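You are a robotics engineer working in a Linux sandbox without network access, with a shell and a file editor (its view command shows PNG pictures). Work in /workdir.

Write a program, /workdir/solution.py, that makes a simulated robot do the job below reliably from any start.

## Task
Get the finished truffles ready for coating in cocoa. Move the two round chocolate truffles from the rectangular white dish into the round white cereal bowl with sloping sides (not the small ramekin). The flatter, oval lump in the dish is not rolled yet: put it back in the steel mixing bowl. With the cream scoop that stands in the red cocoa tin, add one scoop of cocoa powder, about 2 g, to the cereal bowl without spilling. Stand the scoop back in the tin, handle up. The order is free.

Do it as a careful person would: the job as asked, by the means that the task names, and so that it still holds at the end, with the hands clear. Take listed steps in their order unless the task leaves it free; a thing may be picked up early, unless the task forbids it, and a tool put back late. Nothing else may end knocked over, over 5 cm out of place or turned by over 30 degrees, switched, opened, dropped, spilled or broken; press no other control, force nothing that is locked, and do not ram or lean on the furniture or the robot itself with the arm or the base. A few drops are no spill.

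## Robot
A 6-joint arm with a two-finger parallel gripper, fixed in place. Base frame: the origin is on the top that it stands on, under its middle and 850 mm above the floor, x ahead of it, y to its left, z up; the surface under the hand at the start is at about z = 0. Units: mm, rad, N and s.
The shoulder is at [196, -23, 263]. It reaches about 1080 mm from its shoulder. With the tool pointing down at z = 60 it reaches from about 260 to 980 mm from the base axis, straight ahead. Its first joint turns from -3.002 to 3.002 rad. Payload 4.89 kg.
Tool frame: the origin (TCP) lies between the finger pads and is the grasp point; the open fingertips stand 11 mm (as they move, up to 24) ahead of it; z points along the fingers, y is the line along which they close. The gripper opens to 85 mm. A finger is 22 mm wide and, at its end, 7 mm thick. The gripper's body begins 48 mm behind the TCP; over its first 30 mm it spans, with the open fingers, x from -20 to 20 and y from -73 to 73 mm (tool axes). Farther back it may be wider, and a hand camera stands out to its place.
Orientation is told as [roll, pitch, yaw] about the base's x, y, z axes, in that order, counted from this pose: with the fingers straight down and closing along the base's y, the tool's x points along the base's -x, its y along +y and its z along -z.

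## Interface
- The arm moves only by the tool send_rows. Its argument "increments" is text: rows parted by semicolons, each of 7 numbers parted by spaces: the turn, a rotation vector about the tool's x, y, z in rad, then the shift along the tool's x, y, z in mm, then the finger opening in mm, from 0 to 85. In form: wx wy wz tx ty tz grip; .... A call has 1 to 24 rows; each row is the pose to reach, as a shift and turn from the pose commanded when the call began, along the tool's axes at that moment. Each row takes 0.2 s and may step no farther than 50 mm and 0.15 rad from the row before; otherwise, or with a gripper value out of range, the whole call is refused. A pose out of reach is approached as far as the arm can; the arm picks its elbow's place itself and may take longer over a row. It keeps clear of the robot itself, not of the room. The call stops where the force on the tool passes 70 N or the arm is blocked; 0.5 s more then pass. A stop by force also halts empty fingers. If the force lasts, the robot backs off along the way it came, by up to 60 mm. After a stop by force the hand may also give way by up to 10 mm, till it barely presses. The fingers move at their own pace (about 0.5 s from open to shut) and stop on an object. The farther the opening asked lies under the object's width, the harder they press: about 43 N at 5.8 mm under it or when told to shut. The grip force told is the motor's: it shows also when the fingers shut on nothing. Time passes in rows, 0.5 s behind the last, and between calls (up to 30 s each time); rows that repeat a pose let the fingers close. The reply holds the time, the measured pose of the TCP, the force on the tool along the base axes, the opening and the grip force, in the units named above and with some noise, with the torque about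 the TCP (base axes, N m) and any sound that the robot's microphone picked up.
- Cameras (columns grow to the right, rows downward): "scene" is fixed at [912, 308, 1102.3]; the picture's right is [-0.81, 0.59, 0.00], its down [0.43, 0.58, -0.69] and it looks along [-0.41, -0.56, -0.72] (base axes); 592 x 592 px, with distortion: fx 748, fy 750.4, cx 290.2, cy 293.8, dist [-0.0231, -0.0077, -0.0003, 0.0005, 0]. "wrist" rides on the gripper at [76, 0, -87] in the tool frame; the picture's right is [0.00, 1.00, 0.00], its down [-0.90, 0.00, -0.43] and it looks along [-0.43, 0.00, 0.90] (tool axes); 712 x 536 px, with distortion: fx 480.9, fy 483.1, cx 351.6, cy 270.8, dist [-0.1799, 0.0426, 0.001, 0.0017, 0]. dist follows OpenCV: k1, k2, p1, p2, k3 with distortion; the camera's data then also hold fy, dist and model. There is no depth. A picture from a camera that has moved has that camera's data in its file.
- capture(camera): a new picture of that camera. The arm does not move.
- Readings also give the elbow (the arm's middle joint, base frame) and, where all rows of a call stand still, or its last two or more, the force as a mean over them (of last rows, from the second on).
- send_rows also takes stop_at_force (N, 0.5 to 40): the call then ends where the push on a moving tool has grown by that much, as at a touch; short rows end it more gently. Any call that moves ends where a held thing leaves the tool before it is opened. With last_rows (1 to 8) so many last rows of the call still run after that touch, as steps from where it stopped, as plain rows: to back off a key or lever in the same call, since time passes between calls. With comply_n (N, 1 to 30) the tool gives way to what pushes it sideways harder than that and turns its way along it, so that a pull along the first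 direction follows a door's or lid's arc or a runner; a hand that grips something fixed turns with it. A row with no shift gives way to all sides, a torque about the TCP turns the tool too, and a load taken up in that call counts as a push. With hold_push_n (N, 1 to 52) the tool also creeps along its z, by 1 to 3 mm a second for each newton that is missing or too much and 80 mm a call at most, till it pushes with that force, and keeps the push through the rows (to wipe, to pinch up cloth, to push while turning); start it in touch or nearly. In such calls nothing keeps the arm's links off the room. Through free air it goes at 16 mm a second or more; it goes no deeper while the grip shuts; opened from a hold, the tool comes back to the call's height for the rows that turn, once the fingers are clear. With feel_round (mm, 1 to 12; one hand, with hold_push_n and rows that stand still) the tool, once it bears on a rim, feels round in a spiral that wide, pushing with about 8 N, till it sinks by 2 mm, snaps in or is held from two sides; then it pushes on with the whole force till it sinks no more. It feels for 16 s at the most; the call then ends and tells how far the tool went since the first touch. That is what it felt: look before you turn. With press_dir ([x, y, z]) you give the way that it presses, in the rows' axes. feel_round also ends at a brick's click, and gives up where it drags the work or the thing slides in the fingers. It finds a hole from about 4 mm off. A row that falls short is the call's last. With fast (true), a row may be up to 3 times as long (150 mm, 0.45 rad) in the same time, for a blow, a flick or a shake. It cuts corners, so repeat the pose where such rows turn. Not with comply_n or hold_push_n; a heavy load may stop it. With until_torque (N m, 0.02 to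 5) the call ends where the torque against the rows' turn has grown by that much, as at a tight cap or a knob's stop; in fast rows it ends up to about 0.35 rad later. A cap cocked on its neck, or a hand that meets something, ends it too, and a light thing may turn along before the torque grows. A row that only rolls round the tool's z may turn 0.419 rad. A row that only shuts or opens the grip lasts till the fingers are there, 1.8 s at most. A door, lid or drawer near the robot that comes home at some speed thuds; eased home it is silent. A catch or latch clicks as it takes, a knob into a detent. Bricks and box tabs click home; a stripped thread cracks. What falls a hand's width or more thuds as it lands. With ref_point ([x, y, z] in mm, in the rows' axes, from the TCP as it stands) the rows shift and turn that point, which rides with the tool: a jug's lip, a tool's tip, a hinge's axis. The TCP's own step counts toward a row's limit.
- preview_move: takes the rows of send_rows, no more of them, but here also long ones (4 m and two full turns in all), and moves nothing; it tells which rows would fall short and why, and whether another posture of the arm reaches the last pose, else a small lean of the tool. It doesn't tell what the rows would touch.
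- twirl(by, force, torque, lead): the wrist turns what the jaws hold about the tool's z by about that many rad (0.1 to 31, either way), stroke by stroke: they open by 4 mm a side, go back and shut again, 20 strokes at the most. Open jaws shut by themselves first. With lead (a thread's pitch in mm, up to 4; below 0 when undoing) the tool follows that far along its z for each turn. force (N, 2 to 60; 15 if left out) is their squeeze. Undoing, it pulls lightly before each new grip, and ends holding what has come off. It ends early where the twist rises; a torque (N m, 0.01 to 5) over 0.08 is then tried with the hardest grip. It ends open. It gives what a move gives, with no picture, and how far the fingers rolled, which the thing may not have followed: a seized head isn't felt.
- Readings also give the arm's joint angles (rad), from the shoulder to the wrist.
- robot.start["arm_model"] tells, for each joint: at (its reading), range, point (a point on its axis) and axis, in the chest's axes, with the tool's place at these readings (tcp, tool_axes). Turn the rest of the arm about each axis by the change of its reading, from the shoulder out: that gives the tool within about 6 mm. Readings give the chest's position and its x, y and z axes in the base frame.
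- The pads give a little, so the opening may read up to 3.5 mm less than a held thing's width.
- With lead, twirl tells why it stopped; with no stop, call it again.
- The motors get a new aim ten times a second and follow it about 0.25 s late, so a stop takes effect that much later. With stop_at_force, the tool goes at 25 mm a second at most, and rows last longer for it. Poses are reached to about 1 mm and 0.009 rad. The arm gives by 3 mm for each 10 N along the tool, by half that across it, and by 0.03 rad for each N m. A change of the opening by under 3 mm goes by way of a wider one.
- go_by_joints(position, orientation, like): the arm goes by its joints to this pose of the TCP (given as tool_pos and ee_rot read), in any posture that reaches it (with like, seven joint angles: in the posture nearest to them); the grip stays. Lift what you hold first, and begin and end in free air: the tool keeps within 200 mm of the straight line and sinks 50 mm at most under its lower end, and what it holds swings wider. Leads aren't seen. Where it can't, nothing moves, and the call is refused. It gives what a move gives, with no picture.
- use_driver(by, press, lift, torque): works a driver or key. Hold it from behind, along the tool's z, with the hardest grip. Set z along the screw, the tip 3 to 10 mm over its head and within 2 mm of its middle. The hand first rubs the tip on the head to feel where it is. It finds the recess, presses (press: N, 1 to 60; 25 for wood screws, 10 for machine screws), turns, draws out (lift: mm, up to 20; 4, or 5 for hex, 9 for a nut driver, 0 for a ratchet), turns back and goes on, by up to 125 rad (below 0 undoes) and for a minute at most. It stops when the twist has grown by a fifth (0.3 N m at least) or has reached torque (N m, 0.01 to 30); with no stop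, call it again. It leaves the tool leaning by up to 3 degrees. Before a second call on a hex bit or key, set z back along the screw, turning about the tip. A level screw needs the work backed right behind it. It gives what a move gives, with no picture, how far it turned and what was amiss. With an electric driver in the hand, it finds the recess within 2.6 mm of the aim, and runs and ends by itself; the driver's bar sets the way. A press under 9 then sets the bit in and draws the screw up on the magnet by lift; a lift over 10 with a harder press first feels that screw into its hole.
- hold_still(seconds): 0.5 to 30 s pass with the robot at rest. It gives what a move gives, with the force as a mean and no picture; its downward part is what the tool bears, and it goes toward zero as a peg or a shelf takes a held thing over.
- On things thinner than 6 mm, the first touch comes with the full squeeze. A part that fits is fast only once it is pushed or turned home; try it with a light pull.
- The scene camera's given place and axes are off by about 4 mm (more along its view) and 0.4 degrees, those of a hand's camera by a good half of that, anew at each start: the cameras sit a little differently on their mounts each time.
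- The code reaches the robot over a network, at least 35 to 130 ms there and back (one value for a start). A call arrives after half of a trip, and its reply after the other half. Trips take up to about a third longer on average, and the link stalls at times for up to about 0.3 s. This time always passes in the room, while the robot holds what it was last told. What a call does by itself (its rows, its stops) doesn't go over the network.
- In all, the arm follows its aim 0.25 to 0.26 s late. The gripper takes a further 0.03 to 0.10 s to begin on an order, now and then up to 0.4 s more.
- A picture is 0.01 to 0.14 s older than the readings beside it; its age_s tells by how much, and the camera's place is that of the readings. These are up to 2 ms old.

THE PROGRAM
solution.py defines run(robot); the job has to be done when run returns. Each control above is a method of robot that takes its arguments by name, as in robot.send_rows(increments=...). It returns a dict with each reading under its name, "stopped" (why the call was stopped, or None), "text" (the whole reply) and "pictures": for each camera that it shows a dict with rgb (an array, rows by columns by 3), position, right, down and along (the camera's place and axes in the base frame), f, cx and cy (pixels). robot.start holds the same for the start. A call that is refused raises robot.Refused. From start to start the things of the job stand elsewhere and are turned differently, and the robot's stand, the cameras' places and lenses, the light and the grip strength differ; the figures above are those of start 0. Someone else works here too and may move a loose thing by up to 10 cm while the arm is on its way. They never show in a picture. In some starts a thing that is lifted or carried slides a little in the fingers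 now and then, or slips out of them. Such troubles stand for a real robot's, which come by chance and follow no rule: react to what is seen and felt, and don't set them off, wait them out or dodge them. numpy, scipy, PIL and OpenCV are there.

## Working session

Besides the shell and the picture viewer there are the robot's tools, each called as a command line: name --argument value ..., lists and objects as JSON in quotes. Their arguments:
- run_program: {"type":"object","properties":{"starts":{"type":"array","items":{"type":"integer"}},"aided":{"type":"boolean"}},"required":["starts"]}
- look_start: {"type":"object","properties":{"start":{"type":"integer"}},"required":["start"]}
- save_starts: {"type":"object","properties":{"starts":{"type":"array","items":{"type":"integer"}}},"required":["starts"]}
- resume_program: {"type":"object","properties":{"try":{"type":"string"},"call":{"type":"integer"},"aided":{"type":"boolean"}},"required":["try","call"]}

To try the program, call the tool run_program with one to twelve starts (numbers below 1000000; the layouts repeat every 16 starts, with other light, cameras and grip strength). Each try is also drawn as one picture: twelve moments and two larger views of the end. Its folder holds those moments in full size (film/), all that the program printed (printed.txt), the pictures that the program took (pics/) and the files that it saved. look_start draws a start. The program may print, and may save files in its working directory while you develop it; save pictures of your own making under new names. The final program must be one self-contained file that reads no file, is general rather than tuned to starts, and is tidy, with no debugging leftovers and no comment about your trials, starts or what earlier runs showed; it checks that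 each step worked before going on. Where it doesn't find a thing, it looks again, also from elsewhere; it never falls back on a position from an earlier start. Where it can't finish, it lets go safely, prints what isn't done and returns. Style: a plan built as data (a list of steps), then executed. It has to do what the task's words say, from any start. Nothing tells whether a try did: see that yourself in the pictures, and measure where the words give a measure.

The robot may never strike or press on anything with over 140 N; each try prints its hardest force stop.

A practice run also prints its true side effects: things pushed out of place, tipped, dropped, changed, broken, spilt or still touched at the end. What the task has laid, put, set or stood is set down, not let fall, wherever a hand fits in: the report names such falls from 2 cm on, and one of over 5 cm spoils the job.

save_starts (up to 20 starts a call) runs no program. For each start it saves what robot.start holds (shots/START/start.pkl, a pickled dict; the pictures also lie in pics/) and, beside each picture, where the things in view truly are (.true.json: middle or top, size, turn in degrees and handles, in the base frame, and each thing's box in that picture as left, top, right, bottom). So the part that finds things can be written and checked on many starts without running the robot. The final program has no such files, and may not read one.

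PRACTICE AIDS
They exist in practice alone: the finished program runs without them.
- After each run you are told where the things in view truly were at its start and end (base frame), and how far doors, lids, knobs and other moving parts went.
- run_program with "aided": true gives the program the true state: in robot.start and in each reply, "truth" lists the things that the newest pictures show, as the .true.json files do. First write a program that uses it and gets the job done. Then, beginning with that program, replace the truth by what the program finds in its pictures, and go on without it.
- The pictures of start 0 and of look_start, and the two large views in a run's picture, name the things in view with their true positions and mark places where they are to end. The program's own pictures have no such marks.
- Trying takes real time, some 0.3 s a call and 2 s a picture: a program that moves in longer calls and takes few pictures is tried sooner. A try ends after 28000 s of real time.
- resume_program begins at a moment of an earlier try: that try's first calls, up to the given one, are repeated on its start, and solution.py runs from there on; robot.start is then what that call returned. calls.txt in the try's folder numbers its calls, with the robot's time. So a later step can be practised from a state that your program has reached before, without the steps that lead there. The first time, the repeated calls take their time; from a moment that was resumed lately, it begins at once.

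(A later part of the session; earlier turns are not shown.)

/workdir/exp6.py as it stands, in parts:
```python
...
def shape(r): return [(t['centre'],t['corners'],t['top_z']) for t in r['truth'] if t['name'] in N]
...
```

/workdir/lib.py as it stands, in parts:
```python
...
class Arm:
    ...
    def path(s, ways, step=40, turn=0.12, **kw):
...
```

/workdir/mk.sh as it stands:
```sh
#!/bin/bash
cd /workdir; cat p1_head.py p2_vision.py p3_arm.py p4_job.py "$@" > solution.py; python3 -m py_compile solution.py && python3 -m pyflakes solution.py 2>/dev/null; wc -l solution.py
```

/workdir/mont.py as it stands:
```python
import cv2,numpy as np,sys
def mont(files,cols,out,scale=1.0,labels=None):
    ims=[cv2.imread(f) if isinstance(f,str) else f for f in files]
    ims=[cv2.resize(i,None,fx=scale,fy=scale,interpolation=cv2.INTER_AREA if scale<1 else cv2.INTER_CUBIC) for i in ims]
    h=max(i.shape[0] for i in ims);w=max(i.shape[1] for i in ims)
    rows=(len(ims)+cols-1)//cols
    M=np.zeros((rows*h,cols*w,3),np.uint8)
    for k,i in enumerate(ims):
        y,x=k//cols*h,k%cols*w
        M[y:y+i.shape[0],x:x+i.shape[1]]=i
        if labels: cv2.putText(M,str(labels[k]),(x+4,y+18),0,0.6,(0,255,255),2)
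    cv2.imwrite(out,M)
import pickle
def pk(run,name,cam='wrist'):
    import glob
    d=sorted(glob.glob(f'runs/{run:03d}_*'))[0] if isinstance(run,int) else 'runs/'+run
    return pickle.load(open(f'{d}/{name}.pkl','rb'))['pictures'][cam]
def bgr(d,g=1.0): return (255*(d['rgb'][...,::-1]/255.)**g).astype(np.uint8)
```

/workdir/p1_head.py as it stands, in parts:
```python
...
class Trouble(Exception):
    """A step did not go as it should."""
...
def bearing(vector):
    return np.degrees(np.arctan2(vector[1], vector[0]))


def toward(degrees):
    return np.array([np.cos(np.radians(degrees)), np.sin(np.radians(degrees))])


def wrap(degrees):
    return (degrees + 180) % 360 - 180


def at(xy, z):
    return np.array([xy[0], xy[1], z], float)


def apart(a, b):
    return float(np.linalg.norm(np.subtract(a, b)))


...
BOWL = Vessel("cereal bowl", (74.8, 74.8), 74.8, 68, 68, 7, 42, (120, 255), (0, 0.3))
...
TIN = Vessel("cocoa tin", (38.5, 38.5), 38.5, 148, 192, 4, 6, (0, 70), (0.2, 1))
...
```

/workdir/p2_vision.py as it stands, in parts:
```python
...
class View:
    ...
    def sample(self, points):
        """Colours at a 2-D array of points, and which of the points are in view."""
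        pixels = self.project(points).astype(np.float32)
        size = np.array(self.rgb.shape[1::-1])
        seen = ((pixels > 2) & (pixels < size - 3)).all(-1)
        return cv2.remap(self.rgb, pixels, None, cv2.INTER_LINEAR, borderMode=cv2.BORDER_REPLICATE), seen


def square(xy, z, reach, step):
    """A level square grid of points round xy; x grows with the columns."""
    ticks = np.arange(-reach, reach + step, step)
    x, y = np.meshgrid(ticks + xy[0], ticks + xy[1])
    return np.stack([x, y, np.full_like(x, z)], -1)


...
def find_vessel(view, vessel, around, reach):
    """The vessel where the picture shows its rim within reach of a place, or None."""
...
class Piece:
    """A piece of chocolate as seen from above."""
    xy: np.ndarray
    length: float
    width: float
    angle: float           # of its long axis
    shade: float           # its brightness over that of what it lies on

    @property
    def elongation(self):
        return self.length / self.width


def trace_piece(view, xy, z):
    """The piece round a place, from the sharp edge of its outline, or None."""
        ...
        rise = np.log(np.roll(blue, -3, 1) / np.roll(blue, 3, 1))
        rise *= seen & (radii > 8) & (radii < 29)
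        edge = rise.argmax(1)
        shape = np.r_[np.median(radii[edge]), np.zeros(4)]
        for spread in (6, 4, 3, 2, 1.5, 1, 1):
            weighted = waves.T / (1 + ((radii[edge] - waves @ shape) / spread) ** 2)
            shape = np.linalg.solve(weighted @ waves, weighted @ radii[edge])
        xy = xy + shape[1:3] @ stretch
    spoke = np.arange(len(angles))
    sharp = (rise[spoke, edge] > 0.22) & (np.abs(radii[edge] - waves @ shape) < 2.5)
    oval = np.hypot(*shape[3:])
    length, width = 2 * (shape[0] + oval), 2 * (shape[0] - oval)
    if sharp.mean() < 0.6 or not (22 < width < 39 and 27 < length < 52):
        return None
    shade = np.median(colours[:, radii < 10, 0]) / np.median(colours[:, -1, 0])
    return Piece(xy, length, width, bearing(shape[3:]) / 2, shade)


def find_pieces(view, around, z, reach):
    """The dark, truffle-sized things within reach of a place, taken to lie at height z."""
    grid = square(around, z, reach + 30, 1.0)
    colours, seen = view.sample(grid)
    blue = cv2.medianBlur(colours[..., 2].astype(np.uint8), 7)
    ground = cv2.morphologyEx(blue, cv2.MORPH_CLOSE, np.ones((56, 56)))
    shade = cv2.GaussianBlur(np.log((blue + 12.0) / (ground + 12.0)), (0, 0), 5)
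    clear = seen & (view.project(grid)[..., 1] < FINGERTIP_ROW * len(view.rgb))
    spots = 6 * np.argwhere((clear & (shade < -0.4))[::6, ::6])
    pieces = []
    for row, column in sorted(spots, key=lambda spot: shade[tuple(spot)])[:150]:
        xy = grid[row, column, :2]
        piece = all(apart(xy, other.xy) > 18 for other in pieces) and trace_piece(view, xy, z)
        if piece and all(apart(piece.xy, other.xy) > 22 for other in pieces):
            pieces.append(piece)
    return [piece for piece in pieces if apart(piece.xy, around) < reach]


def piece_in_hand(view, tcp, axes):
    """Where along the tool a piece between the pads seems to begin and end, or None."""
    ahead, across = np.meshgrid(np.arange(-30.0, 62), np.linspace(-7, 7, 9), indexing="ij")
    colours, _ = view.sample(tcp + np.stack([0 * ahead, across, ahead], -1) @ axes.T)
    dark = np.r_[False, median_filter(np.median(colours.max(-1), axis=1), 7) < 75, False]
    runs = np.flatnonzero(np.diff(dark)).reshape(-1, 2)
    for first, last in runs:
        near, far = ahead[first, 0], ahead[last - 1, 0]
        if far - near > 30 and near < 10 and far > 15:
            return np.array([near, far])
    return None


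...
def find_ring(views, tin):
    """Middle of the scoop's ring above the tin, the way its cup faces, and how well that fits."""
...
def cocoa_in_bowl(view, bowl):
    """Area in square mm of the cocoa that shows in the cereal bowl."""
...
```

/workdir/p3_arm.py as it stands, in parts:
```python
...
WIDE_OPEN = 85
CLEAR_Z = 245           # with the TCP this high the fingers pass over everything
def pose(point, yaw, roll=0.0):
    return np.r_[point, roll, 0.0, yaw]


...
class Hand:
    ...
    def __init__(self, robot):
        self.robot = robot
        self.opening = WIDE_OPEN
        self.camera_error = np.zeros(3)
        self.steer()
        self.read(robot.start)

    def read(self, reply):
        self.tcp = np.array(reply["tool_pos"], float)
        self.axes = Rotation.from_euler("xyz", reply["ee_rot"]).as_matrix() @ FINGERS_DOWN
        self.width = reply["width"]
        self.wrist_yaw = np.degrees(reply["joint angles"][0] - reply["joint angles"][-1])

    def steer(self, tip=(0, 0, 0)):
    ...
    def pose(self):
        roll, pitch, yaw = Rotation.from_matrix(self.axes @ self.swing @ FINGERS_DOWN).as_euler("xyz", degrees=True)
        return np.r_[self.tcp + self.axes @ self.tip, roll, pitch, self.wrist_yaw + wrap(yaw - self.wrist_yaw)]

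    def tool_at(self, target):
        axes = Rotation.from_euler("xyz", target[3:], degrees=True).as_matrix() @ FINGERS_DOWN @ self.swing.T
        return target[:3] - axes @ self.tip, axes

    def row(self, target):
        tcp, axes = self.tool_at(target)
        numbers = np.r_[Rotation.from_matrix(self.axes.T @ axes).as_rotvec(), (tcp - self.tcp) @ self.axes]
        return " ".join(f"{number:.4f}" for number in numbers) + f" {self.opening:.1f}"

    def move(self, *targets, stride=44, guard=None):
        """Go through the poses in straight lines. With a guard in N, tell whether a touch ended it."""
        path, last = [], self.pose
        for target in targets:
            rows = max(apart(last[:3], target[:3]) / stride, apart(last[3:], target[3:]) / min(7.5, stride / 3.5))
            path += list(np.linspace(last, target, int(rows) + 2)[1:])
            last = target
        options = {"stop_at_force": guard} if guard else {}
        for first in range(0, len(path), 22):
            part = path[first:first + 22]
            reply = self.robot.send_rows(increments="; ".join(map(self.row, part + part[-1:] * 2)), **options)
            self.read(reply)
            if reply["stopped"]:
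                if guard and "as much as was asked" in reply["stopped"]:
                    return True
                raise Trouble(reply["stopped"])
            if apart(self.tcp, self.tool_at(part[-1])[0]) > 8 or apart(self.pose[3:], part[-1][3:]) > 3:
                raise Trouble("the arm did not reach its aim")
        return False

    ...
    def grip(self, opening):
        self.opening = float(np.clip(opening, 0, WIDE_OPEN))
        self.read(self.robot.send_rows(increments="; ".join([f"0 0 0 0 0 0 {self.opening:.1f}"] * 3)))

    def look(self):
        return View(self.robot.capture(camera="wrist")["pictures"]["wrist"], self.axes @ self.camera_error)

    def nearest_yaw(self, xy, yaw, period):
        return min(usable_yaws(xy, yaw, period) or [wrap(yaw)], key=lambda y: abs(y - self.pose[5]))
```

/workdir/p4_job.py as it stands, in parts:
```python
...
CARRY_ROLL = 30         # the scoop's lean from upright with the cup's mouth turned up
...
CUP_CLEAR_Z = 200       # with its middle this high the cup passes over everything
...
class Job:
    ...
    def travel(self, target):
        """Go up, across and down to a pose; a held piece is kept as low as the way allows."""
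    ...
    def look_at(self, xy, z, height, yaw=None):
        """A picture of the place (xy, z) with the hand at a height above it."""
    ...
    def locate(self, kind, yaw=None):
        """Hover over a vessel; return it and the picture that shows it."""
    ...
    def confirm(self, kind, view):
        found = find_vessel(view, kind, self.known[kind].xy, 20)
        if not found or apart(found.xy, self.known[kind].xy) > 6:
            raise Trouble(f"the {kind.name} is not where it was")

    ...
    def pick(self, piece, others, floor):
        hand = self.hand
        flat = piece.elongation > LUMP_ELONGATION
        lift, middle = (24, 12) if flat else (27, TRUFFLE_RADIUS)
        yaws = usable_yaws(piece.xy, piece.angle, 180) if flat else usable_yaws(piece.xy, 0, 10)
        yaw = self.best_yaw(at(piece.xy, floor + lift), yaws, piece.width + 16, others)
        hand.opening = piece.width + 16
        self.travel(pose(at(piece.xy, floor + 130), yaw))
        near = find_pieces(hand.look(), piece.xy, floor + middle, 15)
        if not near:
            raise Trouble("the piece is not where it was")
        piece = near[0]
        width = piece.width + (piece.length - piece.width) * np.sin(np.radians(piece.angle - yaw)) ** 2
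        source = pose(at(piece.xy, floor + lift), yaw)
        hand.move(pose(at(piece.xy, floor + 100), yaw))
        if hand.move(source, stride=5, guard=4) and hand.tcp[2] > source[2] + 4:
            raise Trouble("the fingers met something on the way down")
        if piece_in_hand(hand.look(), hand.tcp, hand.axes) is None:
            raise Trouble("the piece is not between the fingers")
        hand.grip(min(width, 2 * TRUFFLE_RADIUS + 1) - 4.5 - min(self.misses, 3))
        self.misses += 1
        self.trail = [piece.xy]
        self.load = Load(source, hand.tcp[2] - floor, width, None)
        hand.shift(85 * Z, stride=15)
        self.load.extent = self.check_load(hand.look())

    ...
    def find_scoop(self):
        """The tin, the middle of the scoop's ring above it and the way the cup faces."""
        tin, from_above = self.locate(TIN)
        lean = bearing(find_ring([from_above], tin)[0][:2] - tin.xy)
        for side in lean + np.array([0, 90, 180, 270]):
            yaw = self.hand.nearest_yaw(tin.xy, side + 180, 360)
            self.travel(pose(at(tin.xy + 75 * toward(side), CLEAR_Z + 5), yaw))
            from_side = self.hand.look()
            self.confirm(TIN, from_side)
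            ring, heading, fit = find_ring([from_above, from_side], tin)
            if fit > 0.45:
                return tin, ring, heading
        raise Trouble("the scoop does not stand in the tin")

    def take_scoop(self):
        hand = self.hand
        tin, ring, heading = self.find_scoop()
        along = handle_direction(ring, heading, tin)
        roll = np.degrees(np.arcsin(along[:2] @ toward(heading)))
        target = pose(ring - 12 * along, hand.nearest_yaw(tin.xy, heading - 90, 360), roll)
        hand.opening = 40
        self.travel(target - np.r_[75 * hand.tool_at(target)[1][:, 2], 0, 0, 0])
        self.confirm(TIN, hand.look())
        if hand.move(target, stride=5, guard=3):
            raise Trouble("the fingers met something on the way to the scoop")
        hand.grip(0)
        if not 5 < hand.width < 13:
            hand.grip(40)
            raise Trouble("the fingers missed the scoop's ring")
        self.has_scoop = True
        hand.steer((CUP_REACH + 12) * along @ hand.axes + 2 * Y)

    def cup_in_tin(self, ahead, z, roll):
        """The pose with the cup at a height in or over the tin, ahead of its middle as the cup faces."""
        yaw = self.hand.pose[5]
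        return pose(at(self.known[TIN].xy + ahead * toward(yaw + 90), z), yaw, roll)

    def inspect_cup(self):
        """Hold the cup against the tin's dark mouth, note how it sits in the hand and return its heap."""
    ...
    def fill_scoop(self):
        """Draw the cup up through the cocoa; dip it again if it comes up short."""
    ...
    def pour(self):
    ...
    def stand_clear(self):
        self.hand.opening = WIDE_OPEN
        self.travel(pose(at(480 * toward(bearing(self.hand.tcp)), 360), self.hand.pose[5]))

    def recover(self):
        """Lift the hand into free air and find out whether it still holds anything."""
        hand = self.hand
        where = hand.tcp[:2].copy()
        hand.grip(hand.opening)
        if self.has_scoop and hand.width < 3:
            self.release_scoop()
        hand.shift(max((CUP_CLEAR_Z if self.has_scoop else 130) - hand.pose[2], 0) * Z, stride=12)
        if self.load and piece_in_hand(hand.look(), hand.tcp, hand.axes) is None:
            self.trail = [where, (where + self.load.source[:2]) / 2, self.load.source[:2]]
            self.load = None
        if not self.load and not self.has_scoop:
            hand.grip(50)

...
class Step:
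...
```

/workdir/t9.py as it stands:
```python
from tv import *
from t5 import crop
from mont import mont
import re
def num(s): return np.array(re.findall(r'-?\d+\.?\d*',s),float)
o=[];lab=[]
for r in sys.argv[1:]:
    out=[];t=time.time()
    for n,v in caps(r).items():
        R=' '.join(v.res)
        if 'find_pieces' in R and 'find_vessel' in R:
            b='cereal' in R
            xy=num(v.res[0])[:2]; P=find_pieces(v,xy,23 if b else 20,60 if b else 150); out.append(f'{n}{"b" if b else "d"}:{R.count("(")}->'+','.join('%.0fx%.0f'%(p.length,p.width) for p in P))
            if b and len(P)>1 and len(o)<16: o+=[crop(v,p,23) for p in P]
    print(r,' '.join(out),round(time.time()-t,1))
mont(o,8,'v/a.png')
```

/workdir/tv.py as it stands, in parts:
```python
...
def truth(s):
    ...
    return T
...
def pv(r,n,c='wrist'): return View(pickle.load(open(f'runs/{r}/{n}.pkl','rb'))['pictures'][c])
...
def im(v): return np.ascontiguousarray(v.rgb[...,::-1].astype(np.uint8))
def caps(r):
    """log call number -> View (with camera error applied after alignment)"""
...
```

View /workdir/v/a.png

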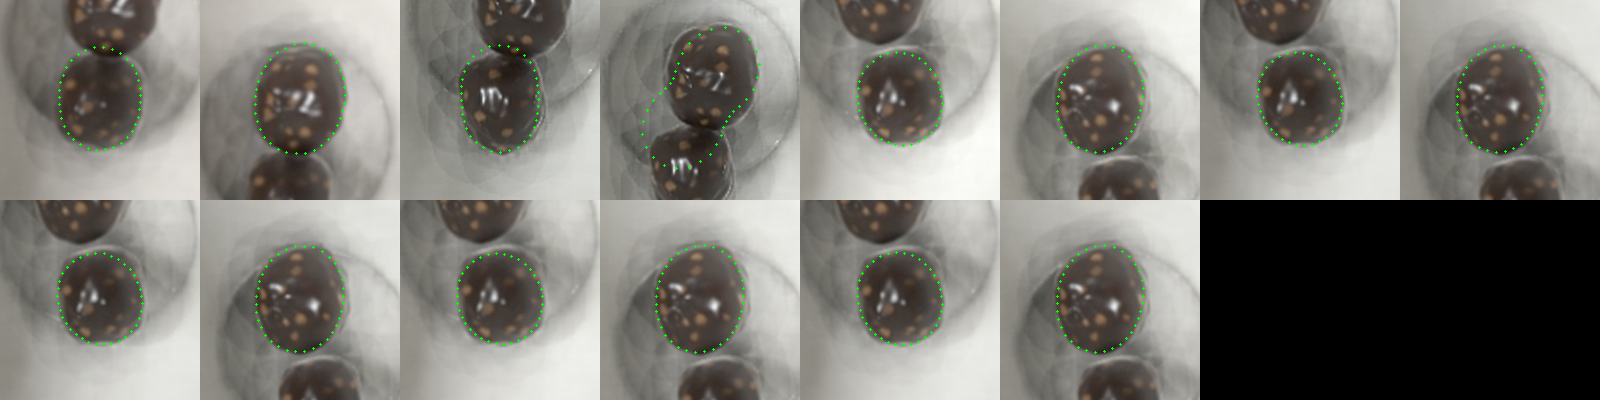

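```bash
cd /workdir && python3 - <<'EOF'
s=open('p2_vision.py').read()
a=s.index("    pieces = []\n    for row, column in sorted(spots"); b=s.index("def piece_in_hand")
s=s[:a]+'''    traced, pieces = [], []
    for row, column in sorted(spots, key=lambda spot: shade[tuple(spot)])[:120]:
        xy = grid[row, column, :2]
        if not any(other.fit > 0.85 and apart(xy, other.xy) < 20 for other in traced):
            traced += filter(None, [trace_piece(view, xy, z)])
    for piece in sorted(traced, key=lambda piece: -piece.fit):
        if all(apart(piece.xy, other.xy) > 22 for other in pieces):
            pieces.append(piece)
    return [piece for piece in pieces if apart(piece.xy, around) < reach]


'''+s[b:]
s=s.replace("bearing(shape[3:]) / 2, shade)","bearing(shape[3:]) / 2, shade, sharp.mean())")
s=s.replace("    shade: float           # its brightness over that of what it lies on\n","    shade: float           # its brightness over that of what it lies on\n    fit: float             # share of its outline that shows as a sharp edge\n")
s=s.replace("(22 < width < 39 and 27 < length < 52)","(22 < width < 39 and 27 < length < min(52, 2 * width))")
s=s.replace("    spoke = np.arange(len(angles))\n    sharp = (rise[spoke, edge] > 0.22)","    sharp = (rise.max(1) > 0.22)")
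open('p2_vision.py','w').write(s)

s=open('p3_arm.py').read()
s=s.replace('''        self.read(robot.start)

    def read(self, reply):
        self.tcp = np.array(reply["tool_pos"], float)
''','''        self.read(robot.start)

    def read(self, reply, aim=None):
        """Take the readings. Rows count from the commanded place, which is the aim unless the arm stopped."""
        self.tcp = np.array(reply["tool_pos"], float)
        reached = aim is not None and not reply["stopped"] and apart(aim, self.tcp) < 4
        self.commanded = aim + 0.3 * (self.tcp - aim) if reached else self.tcp
''')
s=s.replace("return np.r_[self.tcp + self.axes @ self.tip, roll, pitch, self.wrist_yaw + wrap(yaw - self.wrist_yaw)]","yaw = self.wrist_yaw + wrap(yaw - self.wrist_yaw)\n        return np.r_[self.commanded + self.axes @ self.tip, roll, pitch, yaw]")
s=s.replace("(tcp - self.tcp) @ self.axes]","(tcp - self.commanded) @ self.axes]")
s=s.replace('''            self.read(reply)
            if reply["stopped"]:''','''            aim = self.tool_at(part[-1])[0]
            self.read(reply, aim)
            if reply["stopped"]:''')
s=s.replace("apart(self.tcp, self.tool_at(part[-1])[0]) > 8","apart(self.tcp, aim) > 8")
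s=s.replace('''        self.read(self.robot.send_rows(increments="; ".join([f"0 0 0 0 0 0 {self.opening:.1f}"] * 3)))''','''        rows = "; ".join([f"0 0 0 0 0 0 {self.opening:.1f}"] * 3)
        self.read(self.robot.send_rows(increments=rows), self.commanded)''')
open('p3_arm.py','w').write(s)

s=open('p4_job.py').read()
s=s.replace("- 4.5 - min(self.misses, 3))","- (4.5 if flat else 3.5) - min(self.misses, 3))")
a=s.index("        lean = bearing(find_ring([from_above]"); b=s.index("    def take_scoop")
s=s[:a]+'''        self.hand.opening = WIDE_OPEN
        side = bearing(find_ring([from_above], tin)[0][:2] - tin.xy)
        for _ in range(5):
            yaw = self.hand.nearest_yaw(tin.xy, side + 180, 360)
            self.travel(pose(at(tin.xy + 60 * toward(side), CLEAR_Z + 10), yaw))
            from_side = self.hand.look()
            self.confirm(TIN, from_side)
            ring, heading, fit = find_ring([from_above, from_side], tin)
            lean = bearing(ring[:2] - tin.xy)
            facing = abs(wrap(lean - side)) < 35
            if facing and fit > 0.52:
                return tin, ring, heading
            side = lean if fit > 0.4 and not facing else side + 100
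        raise Trouble("the scoop does not stand in the tin")

'''+s[b:]
open('p4_job.py','w').write(s)
EOF
python3 t9.py 013_start0 013_start23 013_start26
cat > dev_dose.py <<'EOF'

NW = 22
_pour_log = []
def _weigh(job):
    job.take_scoop(); job.scoop_yaw = job.hand.pose[5]
    job.fill_scoop()
    job.hand.move(job.cup_in_tin(4.5, CUP_CLEAR_Z, CARRY_ROLL), stride=10)
    W = [job.robot.hold_still(seconds=30)['mean force'][2] for _ in range(NW)]
    json.dump(W, open('w.json', 'w'))
    job.inspect_cup()
    job.pour()
def _heap(job):
    b, v = job.locate(BOWL); cocoa_in_bowl(v, b)
    job.look_at(b.xy, 10, 170, bearing(b.xy) + 45)
PLAN = PLAN[:2] + [Step('weigh', _weigh, attempts=1), PLAN[7], Step('heap', _heap, attempts=1)]
EOF
./mk.sh dev.py dev_dose.py
```

```text
013_start0 9d:3->32x31,43x29,34x32 28b:0-> 30d:2->32x30,34x32 40b:0-> 49b:1->32x27 51b:1->32x28 53d:1->34x32 63b:1->32x28 72b:2->36x29,34x27 74d:0-> 8.2
013_start23 9d:3->33x32,44x30,35x33 29b:0-> 31d:2->33x31,35x33 41b:0-> 51b:0-> 60b:1->34x27 62b:1->34x27 64d:1->34x33 74b:1->34x27 83b:2->36x26,35x29 85d:0-> 8.4
013_start26 9d:3->32x31,34x32,43x29 29b:0-> 31d:2->32x31,34x32 41b:0-> 50b:0->30x28 55b:0->30x28 57d:1->34x33 64b:0->33x28 66d:1->34x32 73b:0->30x28 75d:1->34x33 82b:1->33x28 84b:0->33x28 86d:1->34x32 96b:1->33x27 105b:1->31x28,35x27 110b:1->35x28,31x28 112d:0-> 119b:1->35x29,31x28 121d:0-> 128b:1->35x28,30x28 130d:0-> 137b:1->31x28,35x28 139d:0-> 146d:0-> 13.8
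1025 solution.py
```

run_program --starts '[0,1,2,3,4,5,6,7,8,9,10,11]'

```text
start 0: the program ran to its end; ended at 788 s after 73 calls; force stops 0; side effects: none; picture: runs/014_start0/film.png
truly, at the start (base frame, mm): chocolate truffle middle [688.0, -537.0, 20.0]; cereal bowl middle [636.0, -379.0, 34.0], turned 5.0 degrees; chocolate truffle middle [683.0, -587.0, 21.0]; truffle mix lump middle [633.0, -636.0, 16.0]; steel mixing bowl middle [248.0, -574.0, 55.0], turned 81.0 degrees; cream scoop middle [507.0, -150.0, 96.0], turned 180.0 degrees; red cocoa tin middle [530.0, -150.0, 74.0], turned -90.0 degrees; chocolate truffle mix middle [246.0, -572.0, 17.0]; food processor bowl middle [333.0, -261.0, 73.0], turned -155.0 degrees; wooden spatula middle [367.0, -249.0, 85.0], turned 10.0 degrees
truly, at the end (base frame, mm): chocolate truffle middle [688.0, -537.0, 20.0]; cereal bowl middle [636.0, -379.0, 34.0], turned 5.0 degrees; chocolate truffle middle [683.0, -587.0, 21.0]; truffle mix lump middle [633.0, -636.0, 16.0]; steel mixing bowl middle [248.0, -574.0, 55.0], turned 81.0 degrees; cream scoop middle [509.0, -150.0, 98.0], turned -179.0 degrees; red cocoa tin middle [530.0, -150.0, 74.0], turned -90.0 degrees; white ceramic dish middle [637.0, -624.0, 26.0], turned -91.0 degrees; wooden spatula middle [367.0, -249.0, 85.0], turned 10.0 degrees; food processor bowl middle [333.0, -261.0, 73.0], turned -155.0 degrees
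All done.

start 1: the program ran to its end; ended at 797 s after 75 calls; force stops 0; side effects: none; picture: runs/014_start1/film.png
truly, at the start (base frame, mm): chocolate truffle middle [688.0, -537.0, 20.0]; cereal bowl middle [686.0, -288.0, 34.0], turned -8.0 degrees; chocolate truffle middle [683.0, -587.0, 21.0]; truffle mix lump middle [633.0, -636.0, 16.0]; steel mixing bowl middle [280.0, -658.0, 55.0], turned 179.0 degrees; cream scoop middle [507.0, -150.0, 96.0], turned 180.0 degrees; red cocoa tin middle [530.0, -150.0, 74.0], turned -90.0 degrees; wooden spatula middle [367.0, -249.0, 85.0], turned 10.0 degrees; food processor bowl middle [333.0, -261.0, 73.0], turned -155.0 degrees; sponge middle [330.0, 0.0, 16.0]
truly, at the end (base frame, mm): chocolate truffle middle [688.0, -537.0, 20.0]; cereal bowl middle [686.0, -288.0, 34.0], turned -8.0 degrees; chocolate truffle middle [683.0, -587.0, 21.0]; truffle mix lump middle [633.0, -636.0, 16.0]; steel mixing bowl middle [280.0, -658.0, 55.0], turned 179.0 degrees; cream scoop middle [507.0, -149.0, 97.0], turned 179.0 degrees; red cocoa tin middle [530.0, -150.0, 74.0], turned -90.0 degrees; cocoa tin top [530.0, -150.0, 4.0], turned -90.0 degrees; wooden spatula middle [367.0, -249.0, 85.0], turned 10.0 degrees; food processor bowl middle [333.0, -261.0, 73.0], turned -155.0 degrees; white ceramic dish middle [637.0, -624.0, 26.0], turned -91.0 degrees
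All done.

start 2: the program ran to its end; ended at 792 s after 75 calls; force stops 0; side effects: none; picture: runs/014_start2/film.png
truly, at the start (base frame, mm): chocolate truffle middle [688.0, -488.0, 20.0]; cereal bowl middle [628.0, -304.0, 34.0], turned -97.0 degrees; chocolate truffle middle [683.0, -538.0, 21.0]; truffle mix lump middle [633.0, -586.0, 16.0]; steel mixing bowl middle [151.0, -516.0, 55.0], turned 85.0 degrees; cream scoop middle [507.0, -100.0, 96.0], turned 180.0 degrees; red cocoa tin middle [530.0, -100.0, 74.0], turned -90.0 degrees
truly, at the end (base frame, mm): chocolate truffle middle [688.0, -488.0, 20.0]; cereal bowl middle [628.0, -304.0, 34.0], turned -97.0 degrees; chocolate truffle middle [683.0, -538.0, 21.0]; truffle mix lump middle [633.0, -586.0, 16.0]; steel mixing bowl middle [151.0, -516.0, 55.0], turned 85.0 degrees; cream scoop middle [507.0, -100.0, 96.0], turned 179.0 degrees; red cocoa tin middle [530.0, -100.0, 74.0], turned -90.0 degrees; cocoa tin top [530.0, -100.0, 4.0], turned -90.0 degrees; wooden spatula middle [366.0, -199.0, 85.0], turned 10.0 degrees; white ceramic dish middle [637.0, -574.0, 26.0], turned -92.0 degrees; food processor bowl middle [333.0, -211.0, 73.0], turned -155.0 degrees
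All done.

start 3: the program ran to its end; ended at 789 s after 73 calls; force stops 0; side effects: none; picture: runs/014_start3/film.png
truly, at the start (base frame, mm): chocolate truffle middle [688.0, -538.0, 20.0]; cereal bowl middle [684.0, -234.0, 34.0], turned -177.0 degrees; chocolate truffle middle [683.0, -588.0, 21.0]; truffle mix lump middle [633.0, -636.0, 16.0]; steel mixing bowl middle [342.0, -577.0, 55.0], turned 94.0 degrees; cream scoop middle [507.0, -150.0, 96.0], turned 180.0 degrees; red cocoa tin middle [530.0, -150.0, 74.0], turned -90.0 degrees; wooden spatula middle [366.0, -249.0, 85.0], turned 10.0 degrees; sponge middle [330.0, 0.0, 16.0]; food processor bowl middle [333.0, -261.0, 73.0], turned -155.0 degrees; teaspoon middle [190.0, 0.0, 7.0], turned -75.0 degrees
truly, at the end (base frame, mm): chocolate truffle middle [688.0, -538.0, 20.0]; cereal bowl middle [684.0, -234.0, 34.0], turned -177.0 degrees; chocolate truffle middle [683.0, -588.0, 21.0]; truffle mix lump middle [633.0, -636.0, 16.0]; steel mixing bowl middle [342.0, -577.0, 55.0], turned 94.0 degrees; cream scoop middle [507.0, -149.0, 96.0], turned 177.0 degrees; red cocoa tin middle [530.0, -150.0, 74.0], turned -90.0 degrees; wooden spatula middle [366.0, -249.0, 85.0], turned 10.0 degrees; food processor bowl middle [333.0, -261.0, 73.0], turned -155.0 degrees; white ceramic dish middle [637.0, -624.0, 26.0], turned -92.0 degrees
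All done.

start 4: the program ran to its end; ended at 783 s after 71 calls; force stops 0; side effects: none; picture: runs/014_start4/film.png
truly, at the start (base frame, mm): chocolate truffle middle [688.0, -438.0, 20.0]; cereal bowl middle [634.0, -244.0, 34.0], turned -19.0 degrees; chocolate truffle middle [683.0, -488.0, 21.0]; truffle mix lump middle [633.0, -536.0, 16.0]; steel mixing bowl middle [161.0, -498.0, 55.0], turned -23.0 degrees; cream scoop middle [507.0, -50.0, 96.0], turned 180.0 degrees; red cocoa tin middle [530.0, -50.0, 74.0], turned -90.0 degrees; wooden spatula middle [366.0, -149.0, 85.0], turned 10.0 degrees; sponge middle [330.0, 100.0, 16.0]; food processor bowl middle [333.0, -161.0, 73.0], turned -155.0 degrees
truly, at the end (base frame, mm): chocolate truffle middle [688.0, -438.0, 20.0]; cereal bowl middle [634.0, -244.0, 34.0], turned -19.0 degrees; chocolate truffle middle [683.0, -488.0, 21.0]; truffle mix lump middle [633.0, -536.0, 16.0]; steel mixing bowl middle [161.0, -498.0, 55.0], turned -23.0 degrees; cream scoop middle [508.0, -51.0, 96.0], turned -178.0 degrees; red cocoa tin middle [530.0, -50.0, 74.0], turned -90.0 degrees; cocoa tin top [530.0, -50.0, 4.0], turned -90.0 degrees; wooden spatula middle [366.0, -149.0, 85.0], turned 10.0 degrees; white ceramic dish middle [637.0, -524.0, 26.0], turned -92.0 degrees; food processor bowl middle [333.0, -161.0, 73.0], turned -155.0 degrees
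All done.

start 5: the program ran to its end; ended at 791 s after 73 calls; force stops 0; side effects: none; picture: runs/014_start5/film.png
truly, at the start (base frame, mm): chocolate truffle middle [688.0, -437.0, 20.0]; cereal bowl middle [647.0, -232.0, 34.0], turned 53.0 degrees; chocolate truffle middle [683.0, -487.0, 21.0]; truffle mix lump middle [633.0, -536.0, 16.0]; steel mixing bowl middle [304.0, -524.0, 55.0], turned 94.0 degrees; cream scoop middle [507.0, -50.0, 96.0], turned 180.0 degrees; red cocoa tin middle [530.0, -50.0, 74.0], turned -90.0 degrees; wooden spatula middle [367.0, -149.0, 85.0], turned 10.0 degrees; food processor bowl middle [333.0, -161.0, 73.0], turned -155.0 degrees; chocolate truffle mix middle [301.0, -522.0, 17.0]; white ceramic dish middle [637.0, -524.0, 26.0], turned -91.0 degrees
truly, at the end (base frame, mm): chocolate truffle middle [688.0, -437.0, 20.0]; cereal bowl middle [647.0, -232.0, 34.0], turned 53.0 degrees; chocolate truffle middle [683.0, -487.0, 21.0]; truffle mix lump middle [633.0, -536.0, 16.0]; steel mixing bowl middle [304.0, -524.0, 55.0], turned 94.0 degrees; cream scoop middle [505.0, -52.0, 96.0], turned -177.0 degrees; red cocoa tin middle [529.0, -49.0, 74.0], turned -89.0 degrees; cocoa tin top [529.0, -49.0, 4.0], turned -89.0 degrees; wooden spatula middle [367.0, -149.0, 85.0], turned 10.0 degrees; white ceramic dish middle [637.0, -524.0, 26.0], turned -91.0 degrees; food processor bowl middle [333.0, -161.0, 73.0], turned -155.0 degrees
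All done.

start 6: the program ran to its end; ended at 784 s after 73 calls; force stops 0; side effects: none; picture: runs/014_start6/film.png
truly, at the start (base frame, mm): chocolate truffle middle [688.0, -487.0, 20.0]; cereal bowl middle [662.0, -291.0, 34.0], turned -153.0 degrees; chocolate truffle middle [683.0, -537.0, 21.0]; truffle mix lump middle [633.0, -586.0, 16.0]; steel mixing bowl middle [161.0, -523.0, 55.0], turned 172.0 degrees; cream scoop middle [507.0, -100.0, 96.0], turned 180.0 degrees; red cocoa tin middle [530.0, -100.0, 74.0], turned -90.0 degrees; wooden spatula middle [367.0, -199.0, 85.0], turned 10.0 degrees; food processor bowl middle [333.0, -211.0, 73.0], turned -155.0 degrees
truly, at the end (base frame, mm): chocolate truffle middle [688.0, -487.0, 20.0]; cereal bowl middle [662.0, -291.0, 34.0], turned -153.0 degrees; chocolate truffle middle [683.0, -537.0, 21.0]; truffle mix lump middle [633.0, -586.0, 16.0]; steel mixing bowl middle [161.0, -523.0, 55.0], turned 172.0 degrees; cream scoop middle [507.0, -100.0, 96.0], turned 179.0 degrees; red cocoa tin middle [530.0, -100.0, 74.0], turned -90.0 degrees; white ceramic dish middle [637.0, -574.0, 26.0], turned -91.0 degrees; wooden spatula middle [367.0, -199.0, 85.0], turned 10.0 degrees; food processor bowl middle [333.0, -211.0, 73.0], turned -155.0 degrees
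All done.

start 7: the program ran to its end; ended at 794 s after 75 calls; force stops 0; side effects: none; picture: runs/014_start7/film.png
truly, at the start (base frame, mm): chocolate truffle middle [688.0, -487.0, 20.0]; cereal bowl middle [589.0, -316.0, 34.0], turned -106.0 degrees; chocolate truffle middle [683.0, -537.0, 21.0]; truffle mix lump middle [633.0, -586.0, 16.0]; steel mixing bowl middle [169.0, -560.0, 55.0], turned 145.0 degrees; cream scoop middle [507.0, -100.0, 96.0], turned 180.0 degrees; red cocoa tin middle [530.0, -100.0, 74.0], turned -90.0 degrees; cocoa tin top [530.0, -100.0, 4.0], turned -90.0 degrees; wooden spatula middle [367.0, -199.0, 85.0], turned 10.0 degrees; food processor bowl middle [333.0, -211.0, 73.0], turned -155.0 degrees; chocolate truffle mix middle [166.0, -561.0, 17.0]
truly, at the end (base frame, mm): chocolate truffle middle [688.0, -487.0, 20.0]; cereal bowl middle [589.0, -316.0, 34.0], turned -106.0 degrees; chocolate truffle middle [683.0, -537.0, 21.0]; truffle mix lump middle [633.0, -586.0, 16.0]; steel mixing bowl middle [169.0, -560.0, 55.0], turned 145.0 degrees; cream scoop middle [507.0, -100.0, 96.0], turned 177.0 degrees; red cocoa tin middle [530.0, -100.0, 74.0], turned -90.0 degrees; cocoa tin top [530.0, -100.0, 4.0], turned -90.0 degrees; wooden spatula middle [367.0, -199.0, 85.0], turned 10.0 degrees; food processor bowl middle [333.0, -211.0, 73.0], turned -155.0 degrees; white ceramic dish middle [637.0, -574.0, 26.0], turned -91.0 degrees
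All done.

start 8: the program ran to its end; ended at 786 s after 71 calls; force stops 0; side effects: none; picture: runs/014_start8/film.png
truly, at the start (base frame, mm): chocolate truffle middle [688.0, -537.0, 20.0]; cereal bowl middle [612.0, -327.0, 34.0], turned -156.0 degrees; chocolate truffle middle [683.0, -587.0, 21.0]; truffle mix lump middle [633.0, -636.0, 16.0]; steel mixing bowl middle [247.0, -613.0, 55.0], turned 6.0 degrees; cream scoop middle [507.0, -150.0, 96.0], turned 180.0 degrees; red cocoa tin middle [530.0, -150.0, 74.0], turned -90.0 degrees; sponge middle [330.0, 0.0, 16.0]
truly, at the end (base frame, mm): chocolate truffle middle [688.0, -537.0, 20.0]; cereal bowl middle [612.0, -327.0, 34.0], turned -156.0 degrees; chocolate truffle middle [683.0, -587.0, 21.0]; truffle mix lump middle [633.0, -636.0, 16.0]; steel mixing bowl middle [247.0, -613.0, 55.0], turned 6.0 degrees; cream scoop middle [507.0, -152.0, 97.0], turned -179.0 degrees; red cocoa tin middle [530.0, -150.0, 74.0], turned -90.0 degrees; wooden spatula middle [367.0, -249.0, 85.0], turned 10.0 degrees; food processor bowl middle [333.0, -261.0, 73.0], turned -155.0 degrees; white ceramic dish middle [637.0, -624.0, 26.0], turned -91.0 degrees
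All done.

start 9: the program ran to its end; ended at 790 s after 75 calls; force stops 0; side effects: none; picture: runs/014_start9/film.png
truly, at the start (base frame, mm): chocolate truffle middle [688.0, -487.0, 20.0]; cereal bowl middle [635.0, -264.0, 34.0], turned -164.0 degrees; chocolate truffle middle [683.0, -537.0, 21.0]; truffle mix lump middle [633.0, -586.0, 16.0]; steel mixing bowl middle [320.0, -583.0, 55.0], turned 89.0 degrees; cream scoop middle [507.0, -100.0, 96.0], turned 180.0 degrees; red cocoa tin middle [530.0, -100.0, 74.0], turned -90.0 degrees; wooden spatula middle [367.0, -199.0, 85.0], turned 10.0 degrees; food processor bowl middle [333.0, -211.0, 73.0], turned -155.0 degrees; chocolate truffle mix middle [317.0, -581.0, 17.0]; white ceramic dish middle [637.0, -574.0, 26.0], turned -91.0 degrees
truly, at the end (base frame, mm): chocolate truffle middle [688.0, -487.0, 20.0]; cereal bowl middle [635.0, -264.0, 34.0], turned -164.0 degrees; truffle mix lump middle [633.0, -586.0, 16.0]; steel mixing bowl middle [320.0, -583.0, 55.0], turned 89.0 degrees; cream scoop middle [508.0, -100.0, 98.0], turned -179.0 degrees; red cocoa tin middle [530.0, -100.0, 74.0], turned -90.0 degrees; wooden spatula middle [367.0, -199.0, 85.0], turned 10.0 degrees; food processor bowl middle [333.0, -211.0, 73.0], turned -155.0 degrees; white ceramic dish middle [637.0, -574.0, 26.0], turned -91.0 degrees
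All done.

start 10: the program ran to its end; ended at 788 s after 71 calls; force stops 0; side effects: none; picture: runs/014_start10/film.png
truly, at the start (base frame, mm): chocolate truffle middle [688.0, -537.0, 20.0]; cereal bowl middle [615.0, -355.0, 34.0], turned 13.0 degrees; chocolate truffle middle [683.0, -587.0, 21.0]; truffle mix lump middle [633.0, -636.0, 16.0]; steel mixing bowl middle [283.0, -599.0, 55.0], turned 97.0 degrees; cream scoop middle [507.0, -150.0, 96.0], turned 180.0 degrees; red cocoa tin middle [530.0, -150.0, 74.0], turned -90.0 degrees; wooden spatula middle [367.0, -249.0, 85.0], turned 10.0 degrees; food processor bowl middle [333.0, -261.0, 73.0], turned -155.0 degrees; chocolate truffle mix middle [280.0, -598.0, 17.0]
truly, at the end (base frame, mm): chocolate truffle middle [688.0, -537.0, 20.0]; cereal bowl middle [615.0, -355.0, 34.0], turned 13.0 degrees; chocolate truffle middle [683.0, -587.0, 21.0]; steel mixing bowl middle [283.0, -599.0, 55.0], turned 97.0 degrees; cream scoop middle [506.0, -151.0, 96.0], turned 178.0 degrees; red cocoa tin middle [530.0, -150.0, 74.0], turned -90.0 degrees; cocoa tin top [530.0, -150.0, 4.0], turned -90.0 degrees; wooden spatula middle [367.0, -249.0, 85.0], turned 10.0 degrees; white ceramic dish middle [637.0, -624.0, 26.0], turned -91.0 degrees; food processor bowl middle [333.0, -261.0, 73.0], turned -155.0 degrees; chocolate truffle mix middle [280.0, -598.0, 17.0]
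All done.

start 11: the program ran to its end; ended at 783 s after 71 calls; force stops 0; side effects: none; picture: runs/014_start11/film.png
truly, at the start (base frame, mm): chocolate truffle middle [688.0, -438.0, 20.0]; cereal bowl middle [667.0, -243.0, 34.0], turned 84.0 degrees; chocolate truffle middle [683.0, -488.0, 21.0]; truffle mix lump middle [633.0, -536.0, 16.0]; steel mixing bowl middle [285.0, -509.0, 55.0], turned -75.0 degrees; cream scoop middle [507.0, -50.0, 96.0], turned 180.0 degrees; red cocoa tin middle [530.0, -50.0, 74.0], turned -90.0 degrees; sponge middle [330.0, 100.0, 16.0]; wooden spatula middle [366.0, -149.0, 85.0], turned 10.0 degrees; food processor bowl middle [333.0, -161.0, 73.0], turned -155.0 degrees; teaspoon middle [190.0, 100.0, 7.0], turned -75.0 degrees; ramekin middle [220.0, 260.0, 23.0], turned -90.0 degrees
truly, at the end (base frame, mm): chocolate truffle middle [688.0, -438.0, 20.0]; cereal bowl middle [667.0, -243.0, 34.0], turned 84.0 degrees; chocolate truffle middle [683.0, -488.0, 21.0]; truffle mix lump middle [633.0, -536.0, 16.0]; steel mixing bowl middle [285.0, -509.0, 55.0], turned -75.0 degrees; cream scoop middle [507.0, -50.0, 96.0], turned -180.0 degrees; red cocoa tin middle [530.0, -50.0, 74.0], turned -90.0 degrees; white ceramic dish middle [637.0, -524.0, 26.0], turned -92.0 degrees; wooden spatula middle [366.0, -149.0, 85.0], turned 10.0 degrees; food processor bowl middle [333.0, -161.0, 73.0], turned -155.0 degrees
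All done.
```

```bash
cd /workdir && cat > dose.py <<'EOF'
from tv import *
from mont import mont
import re
def num(s): return np.array(re.findall(r'-?\d+\.?\d*',s),float)
def heap_area(v,xy):
    g=square(xy,10,55,0.5); c,_=v.sample(g); ins=np.linalg.norm(g[...,:2]-xy,axis=-1)<55
    w=np.percentile(c[ins],75,axis=0); q=c/w
    m=(q[...,1]<0.82*q[...,0])&(q[...,0]<0.85)&ins | (q[...,0]<0.28)&ins
    return m.sum()/4
if __name__=='__main__':
  o=[];o2=[];W=[];A=[];H=[]
  for d in sorted(glob.glob(f'runs/{sys.argv[1]}_start*'),key=lambda d:int(d.split('start')[1])):
    r=d[5:]; C=caps(r); L=open(d+'/log.txt').read()
    w=np.array(json.load(open(d+'/w.json'))) if os.path.exists(d+'/w.json') else np.zeros(1); W.append(w)
    hp=[float(x) for x in re.findall(r'heap_on_cup (\S+)',L)]
    v=[v for v in C.values() if any('cocoa_in' in x for x in v.res)][-1]; xy=num(v.res[0])[:2]
    a=heap_area(v,xy); A.append(a); H.append(hp[0])
    o.append(cv2.resize(v.sample(square(xy,10,45,0.5))[0][...,::-1].astype(np.uint8),(130,130)))
    vv=[v for v in C.values() if any('find_cup' in x for x in v.res)][0]; o2.append(im(vv)[130:260,290:420])
    print(r,'g %.1f'%(-w.mean()/9.81e-3-14.0),'heap',hp,'area',a,re.findall(r'cocoa_in_bowl (\S+)',L),[x[:14] for x in re.findall(r'find_cup (.*)',L)][:1])
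  W=np.concatenate(W); print('mean g',-W.mean()/9.81e-3-14,'+-',W.std()/9.81e-3/len(W)**.5,'area',np.mean(A),np.std(A),'corr',np.corrcoef(A,H)[0,1])
  mont(o2+o,len(o),'v/a.png')
EOF
python3 dose.py 014; python3 - <<'EOF'
from dose import *
A=[]
for s in range(20,32):
    v=pv(f'011_start{s}','b0'); b=find_vessel(v,BOWL,truth(s)['cereal bowl'],30); A.append(heap_area(v,b.xy))
print('B areas',A,np.mean(A))
EOF
```

```text
014_start0 g 1.8 heap [162.75, 166.25, 0.0, 0.0] area 623.0 ['557.0'] ['[ -1.89   1.82']
014_start1 g 2.5 heap [113.5, 115.5, 0.0, 0.0] area 451.5 ['351.75'] ['[8.0000e-02 1.']
014_start2 g 3.7 heap [150.25, 155.0, 0.0, 0.0] area 498.25 ['362.5'] ['[  1.     2.92']
014_start3 g 3.9 heap [142.25, 137.5, 0.0, 0.0] area 589.25 ['506.5'] ['[ -0.75   0.44']
014_start4 g 2.1 heap [168.75, 166.5, 0.0, 0.0] area 575.0 ['453.25'] ['[ -0.83   1.76']
014_start5 g 2.0 heap [192.0, 191.5, 0.0, 0.0] area 582.25 ['293.0'] ['[ -0.9    1.12']
014_start6 g 1.6 heap [176.0, 176.5, 0.0, 0.0] area 497.0 ['430.0'] ['[  1.     1.  ']
014_start7 g 2.1 heap [178.75, 173.5, 0.0, 0.0] area 627.0 ['454.75'] ['[  0.5    1.65']
014_start8 g 1.1 heap [95.5, 94.75, 0.0, 0.0] area 531.25 ['377.75'] ['[ -0.5    2.  ']
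014_start9 g 2.5 heap [163.5, 170.0, 0.0, 0.0] area 446.25 ['343.0'] ['[ -1.33   0.36']
014_start10 g 1.7 heap [164.5, 158.0, 0.0, 0.0] area 730.25 ['422.0'] ['[  1.     1.13']
014_start11 g 3.7 heap [133.0, 138.0, 0.0, 0.0] area 541.5 ['471.5'] ['[ -1.1   1.3 1']
mean g 2.3909739597813022 +- 0.17817571319059844 area 557.7083333333334 77.79130958675411 corr 0.3556816764343238
B areas [np.float64(885.25), np.float64(839.25), np.float64(920.0), np.float64(865.25), np.float64(922.75), np.float64(774.75), np.float64(895.5), np.float64(708.5), np.float64(834.0), np.float64(985.75), np.float64(941.75), np.float64(739.5)] 859.3541666666666
```

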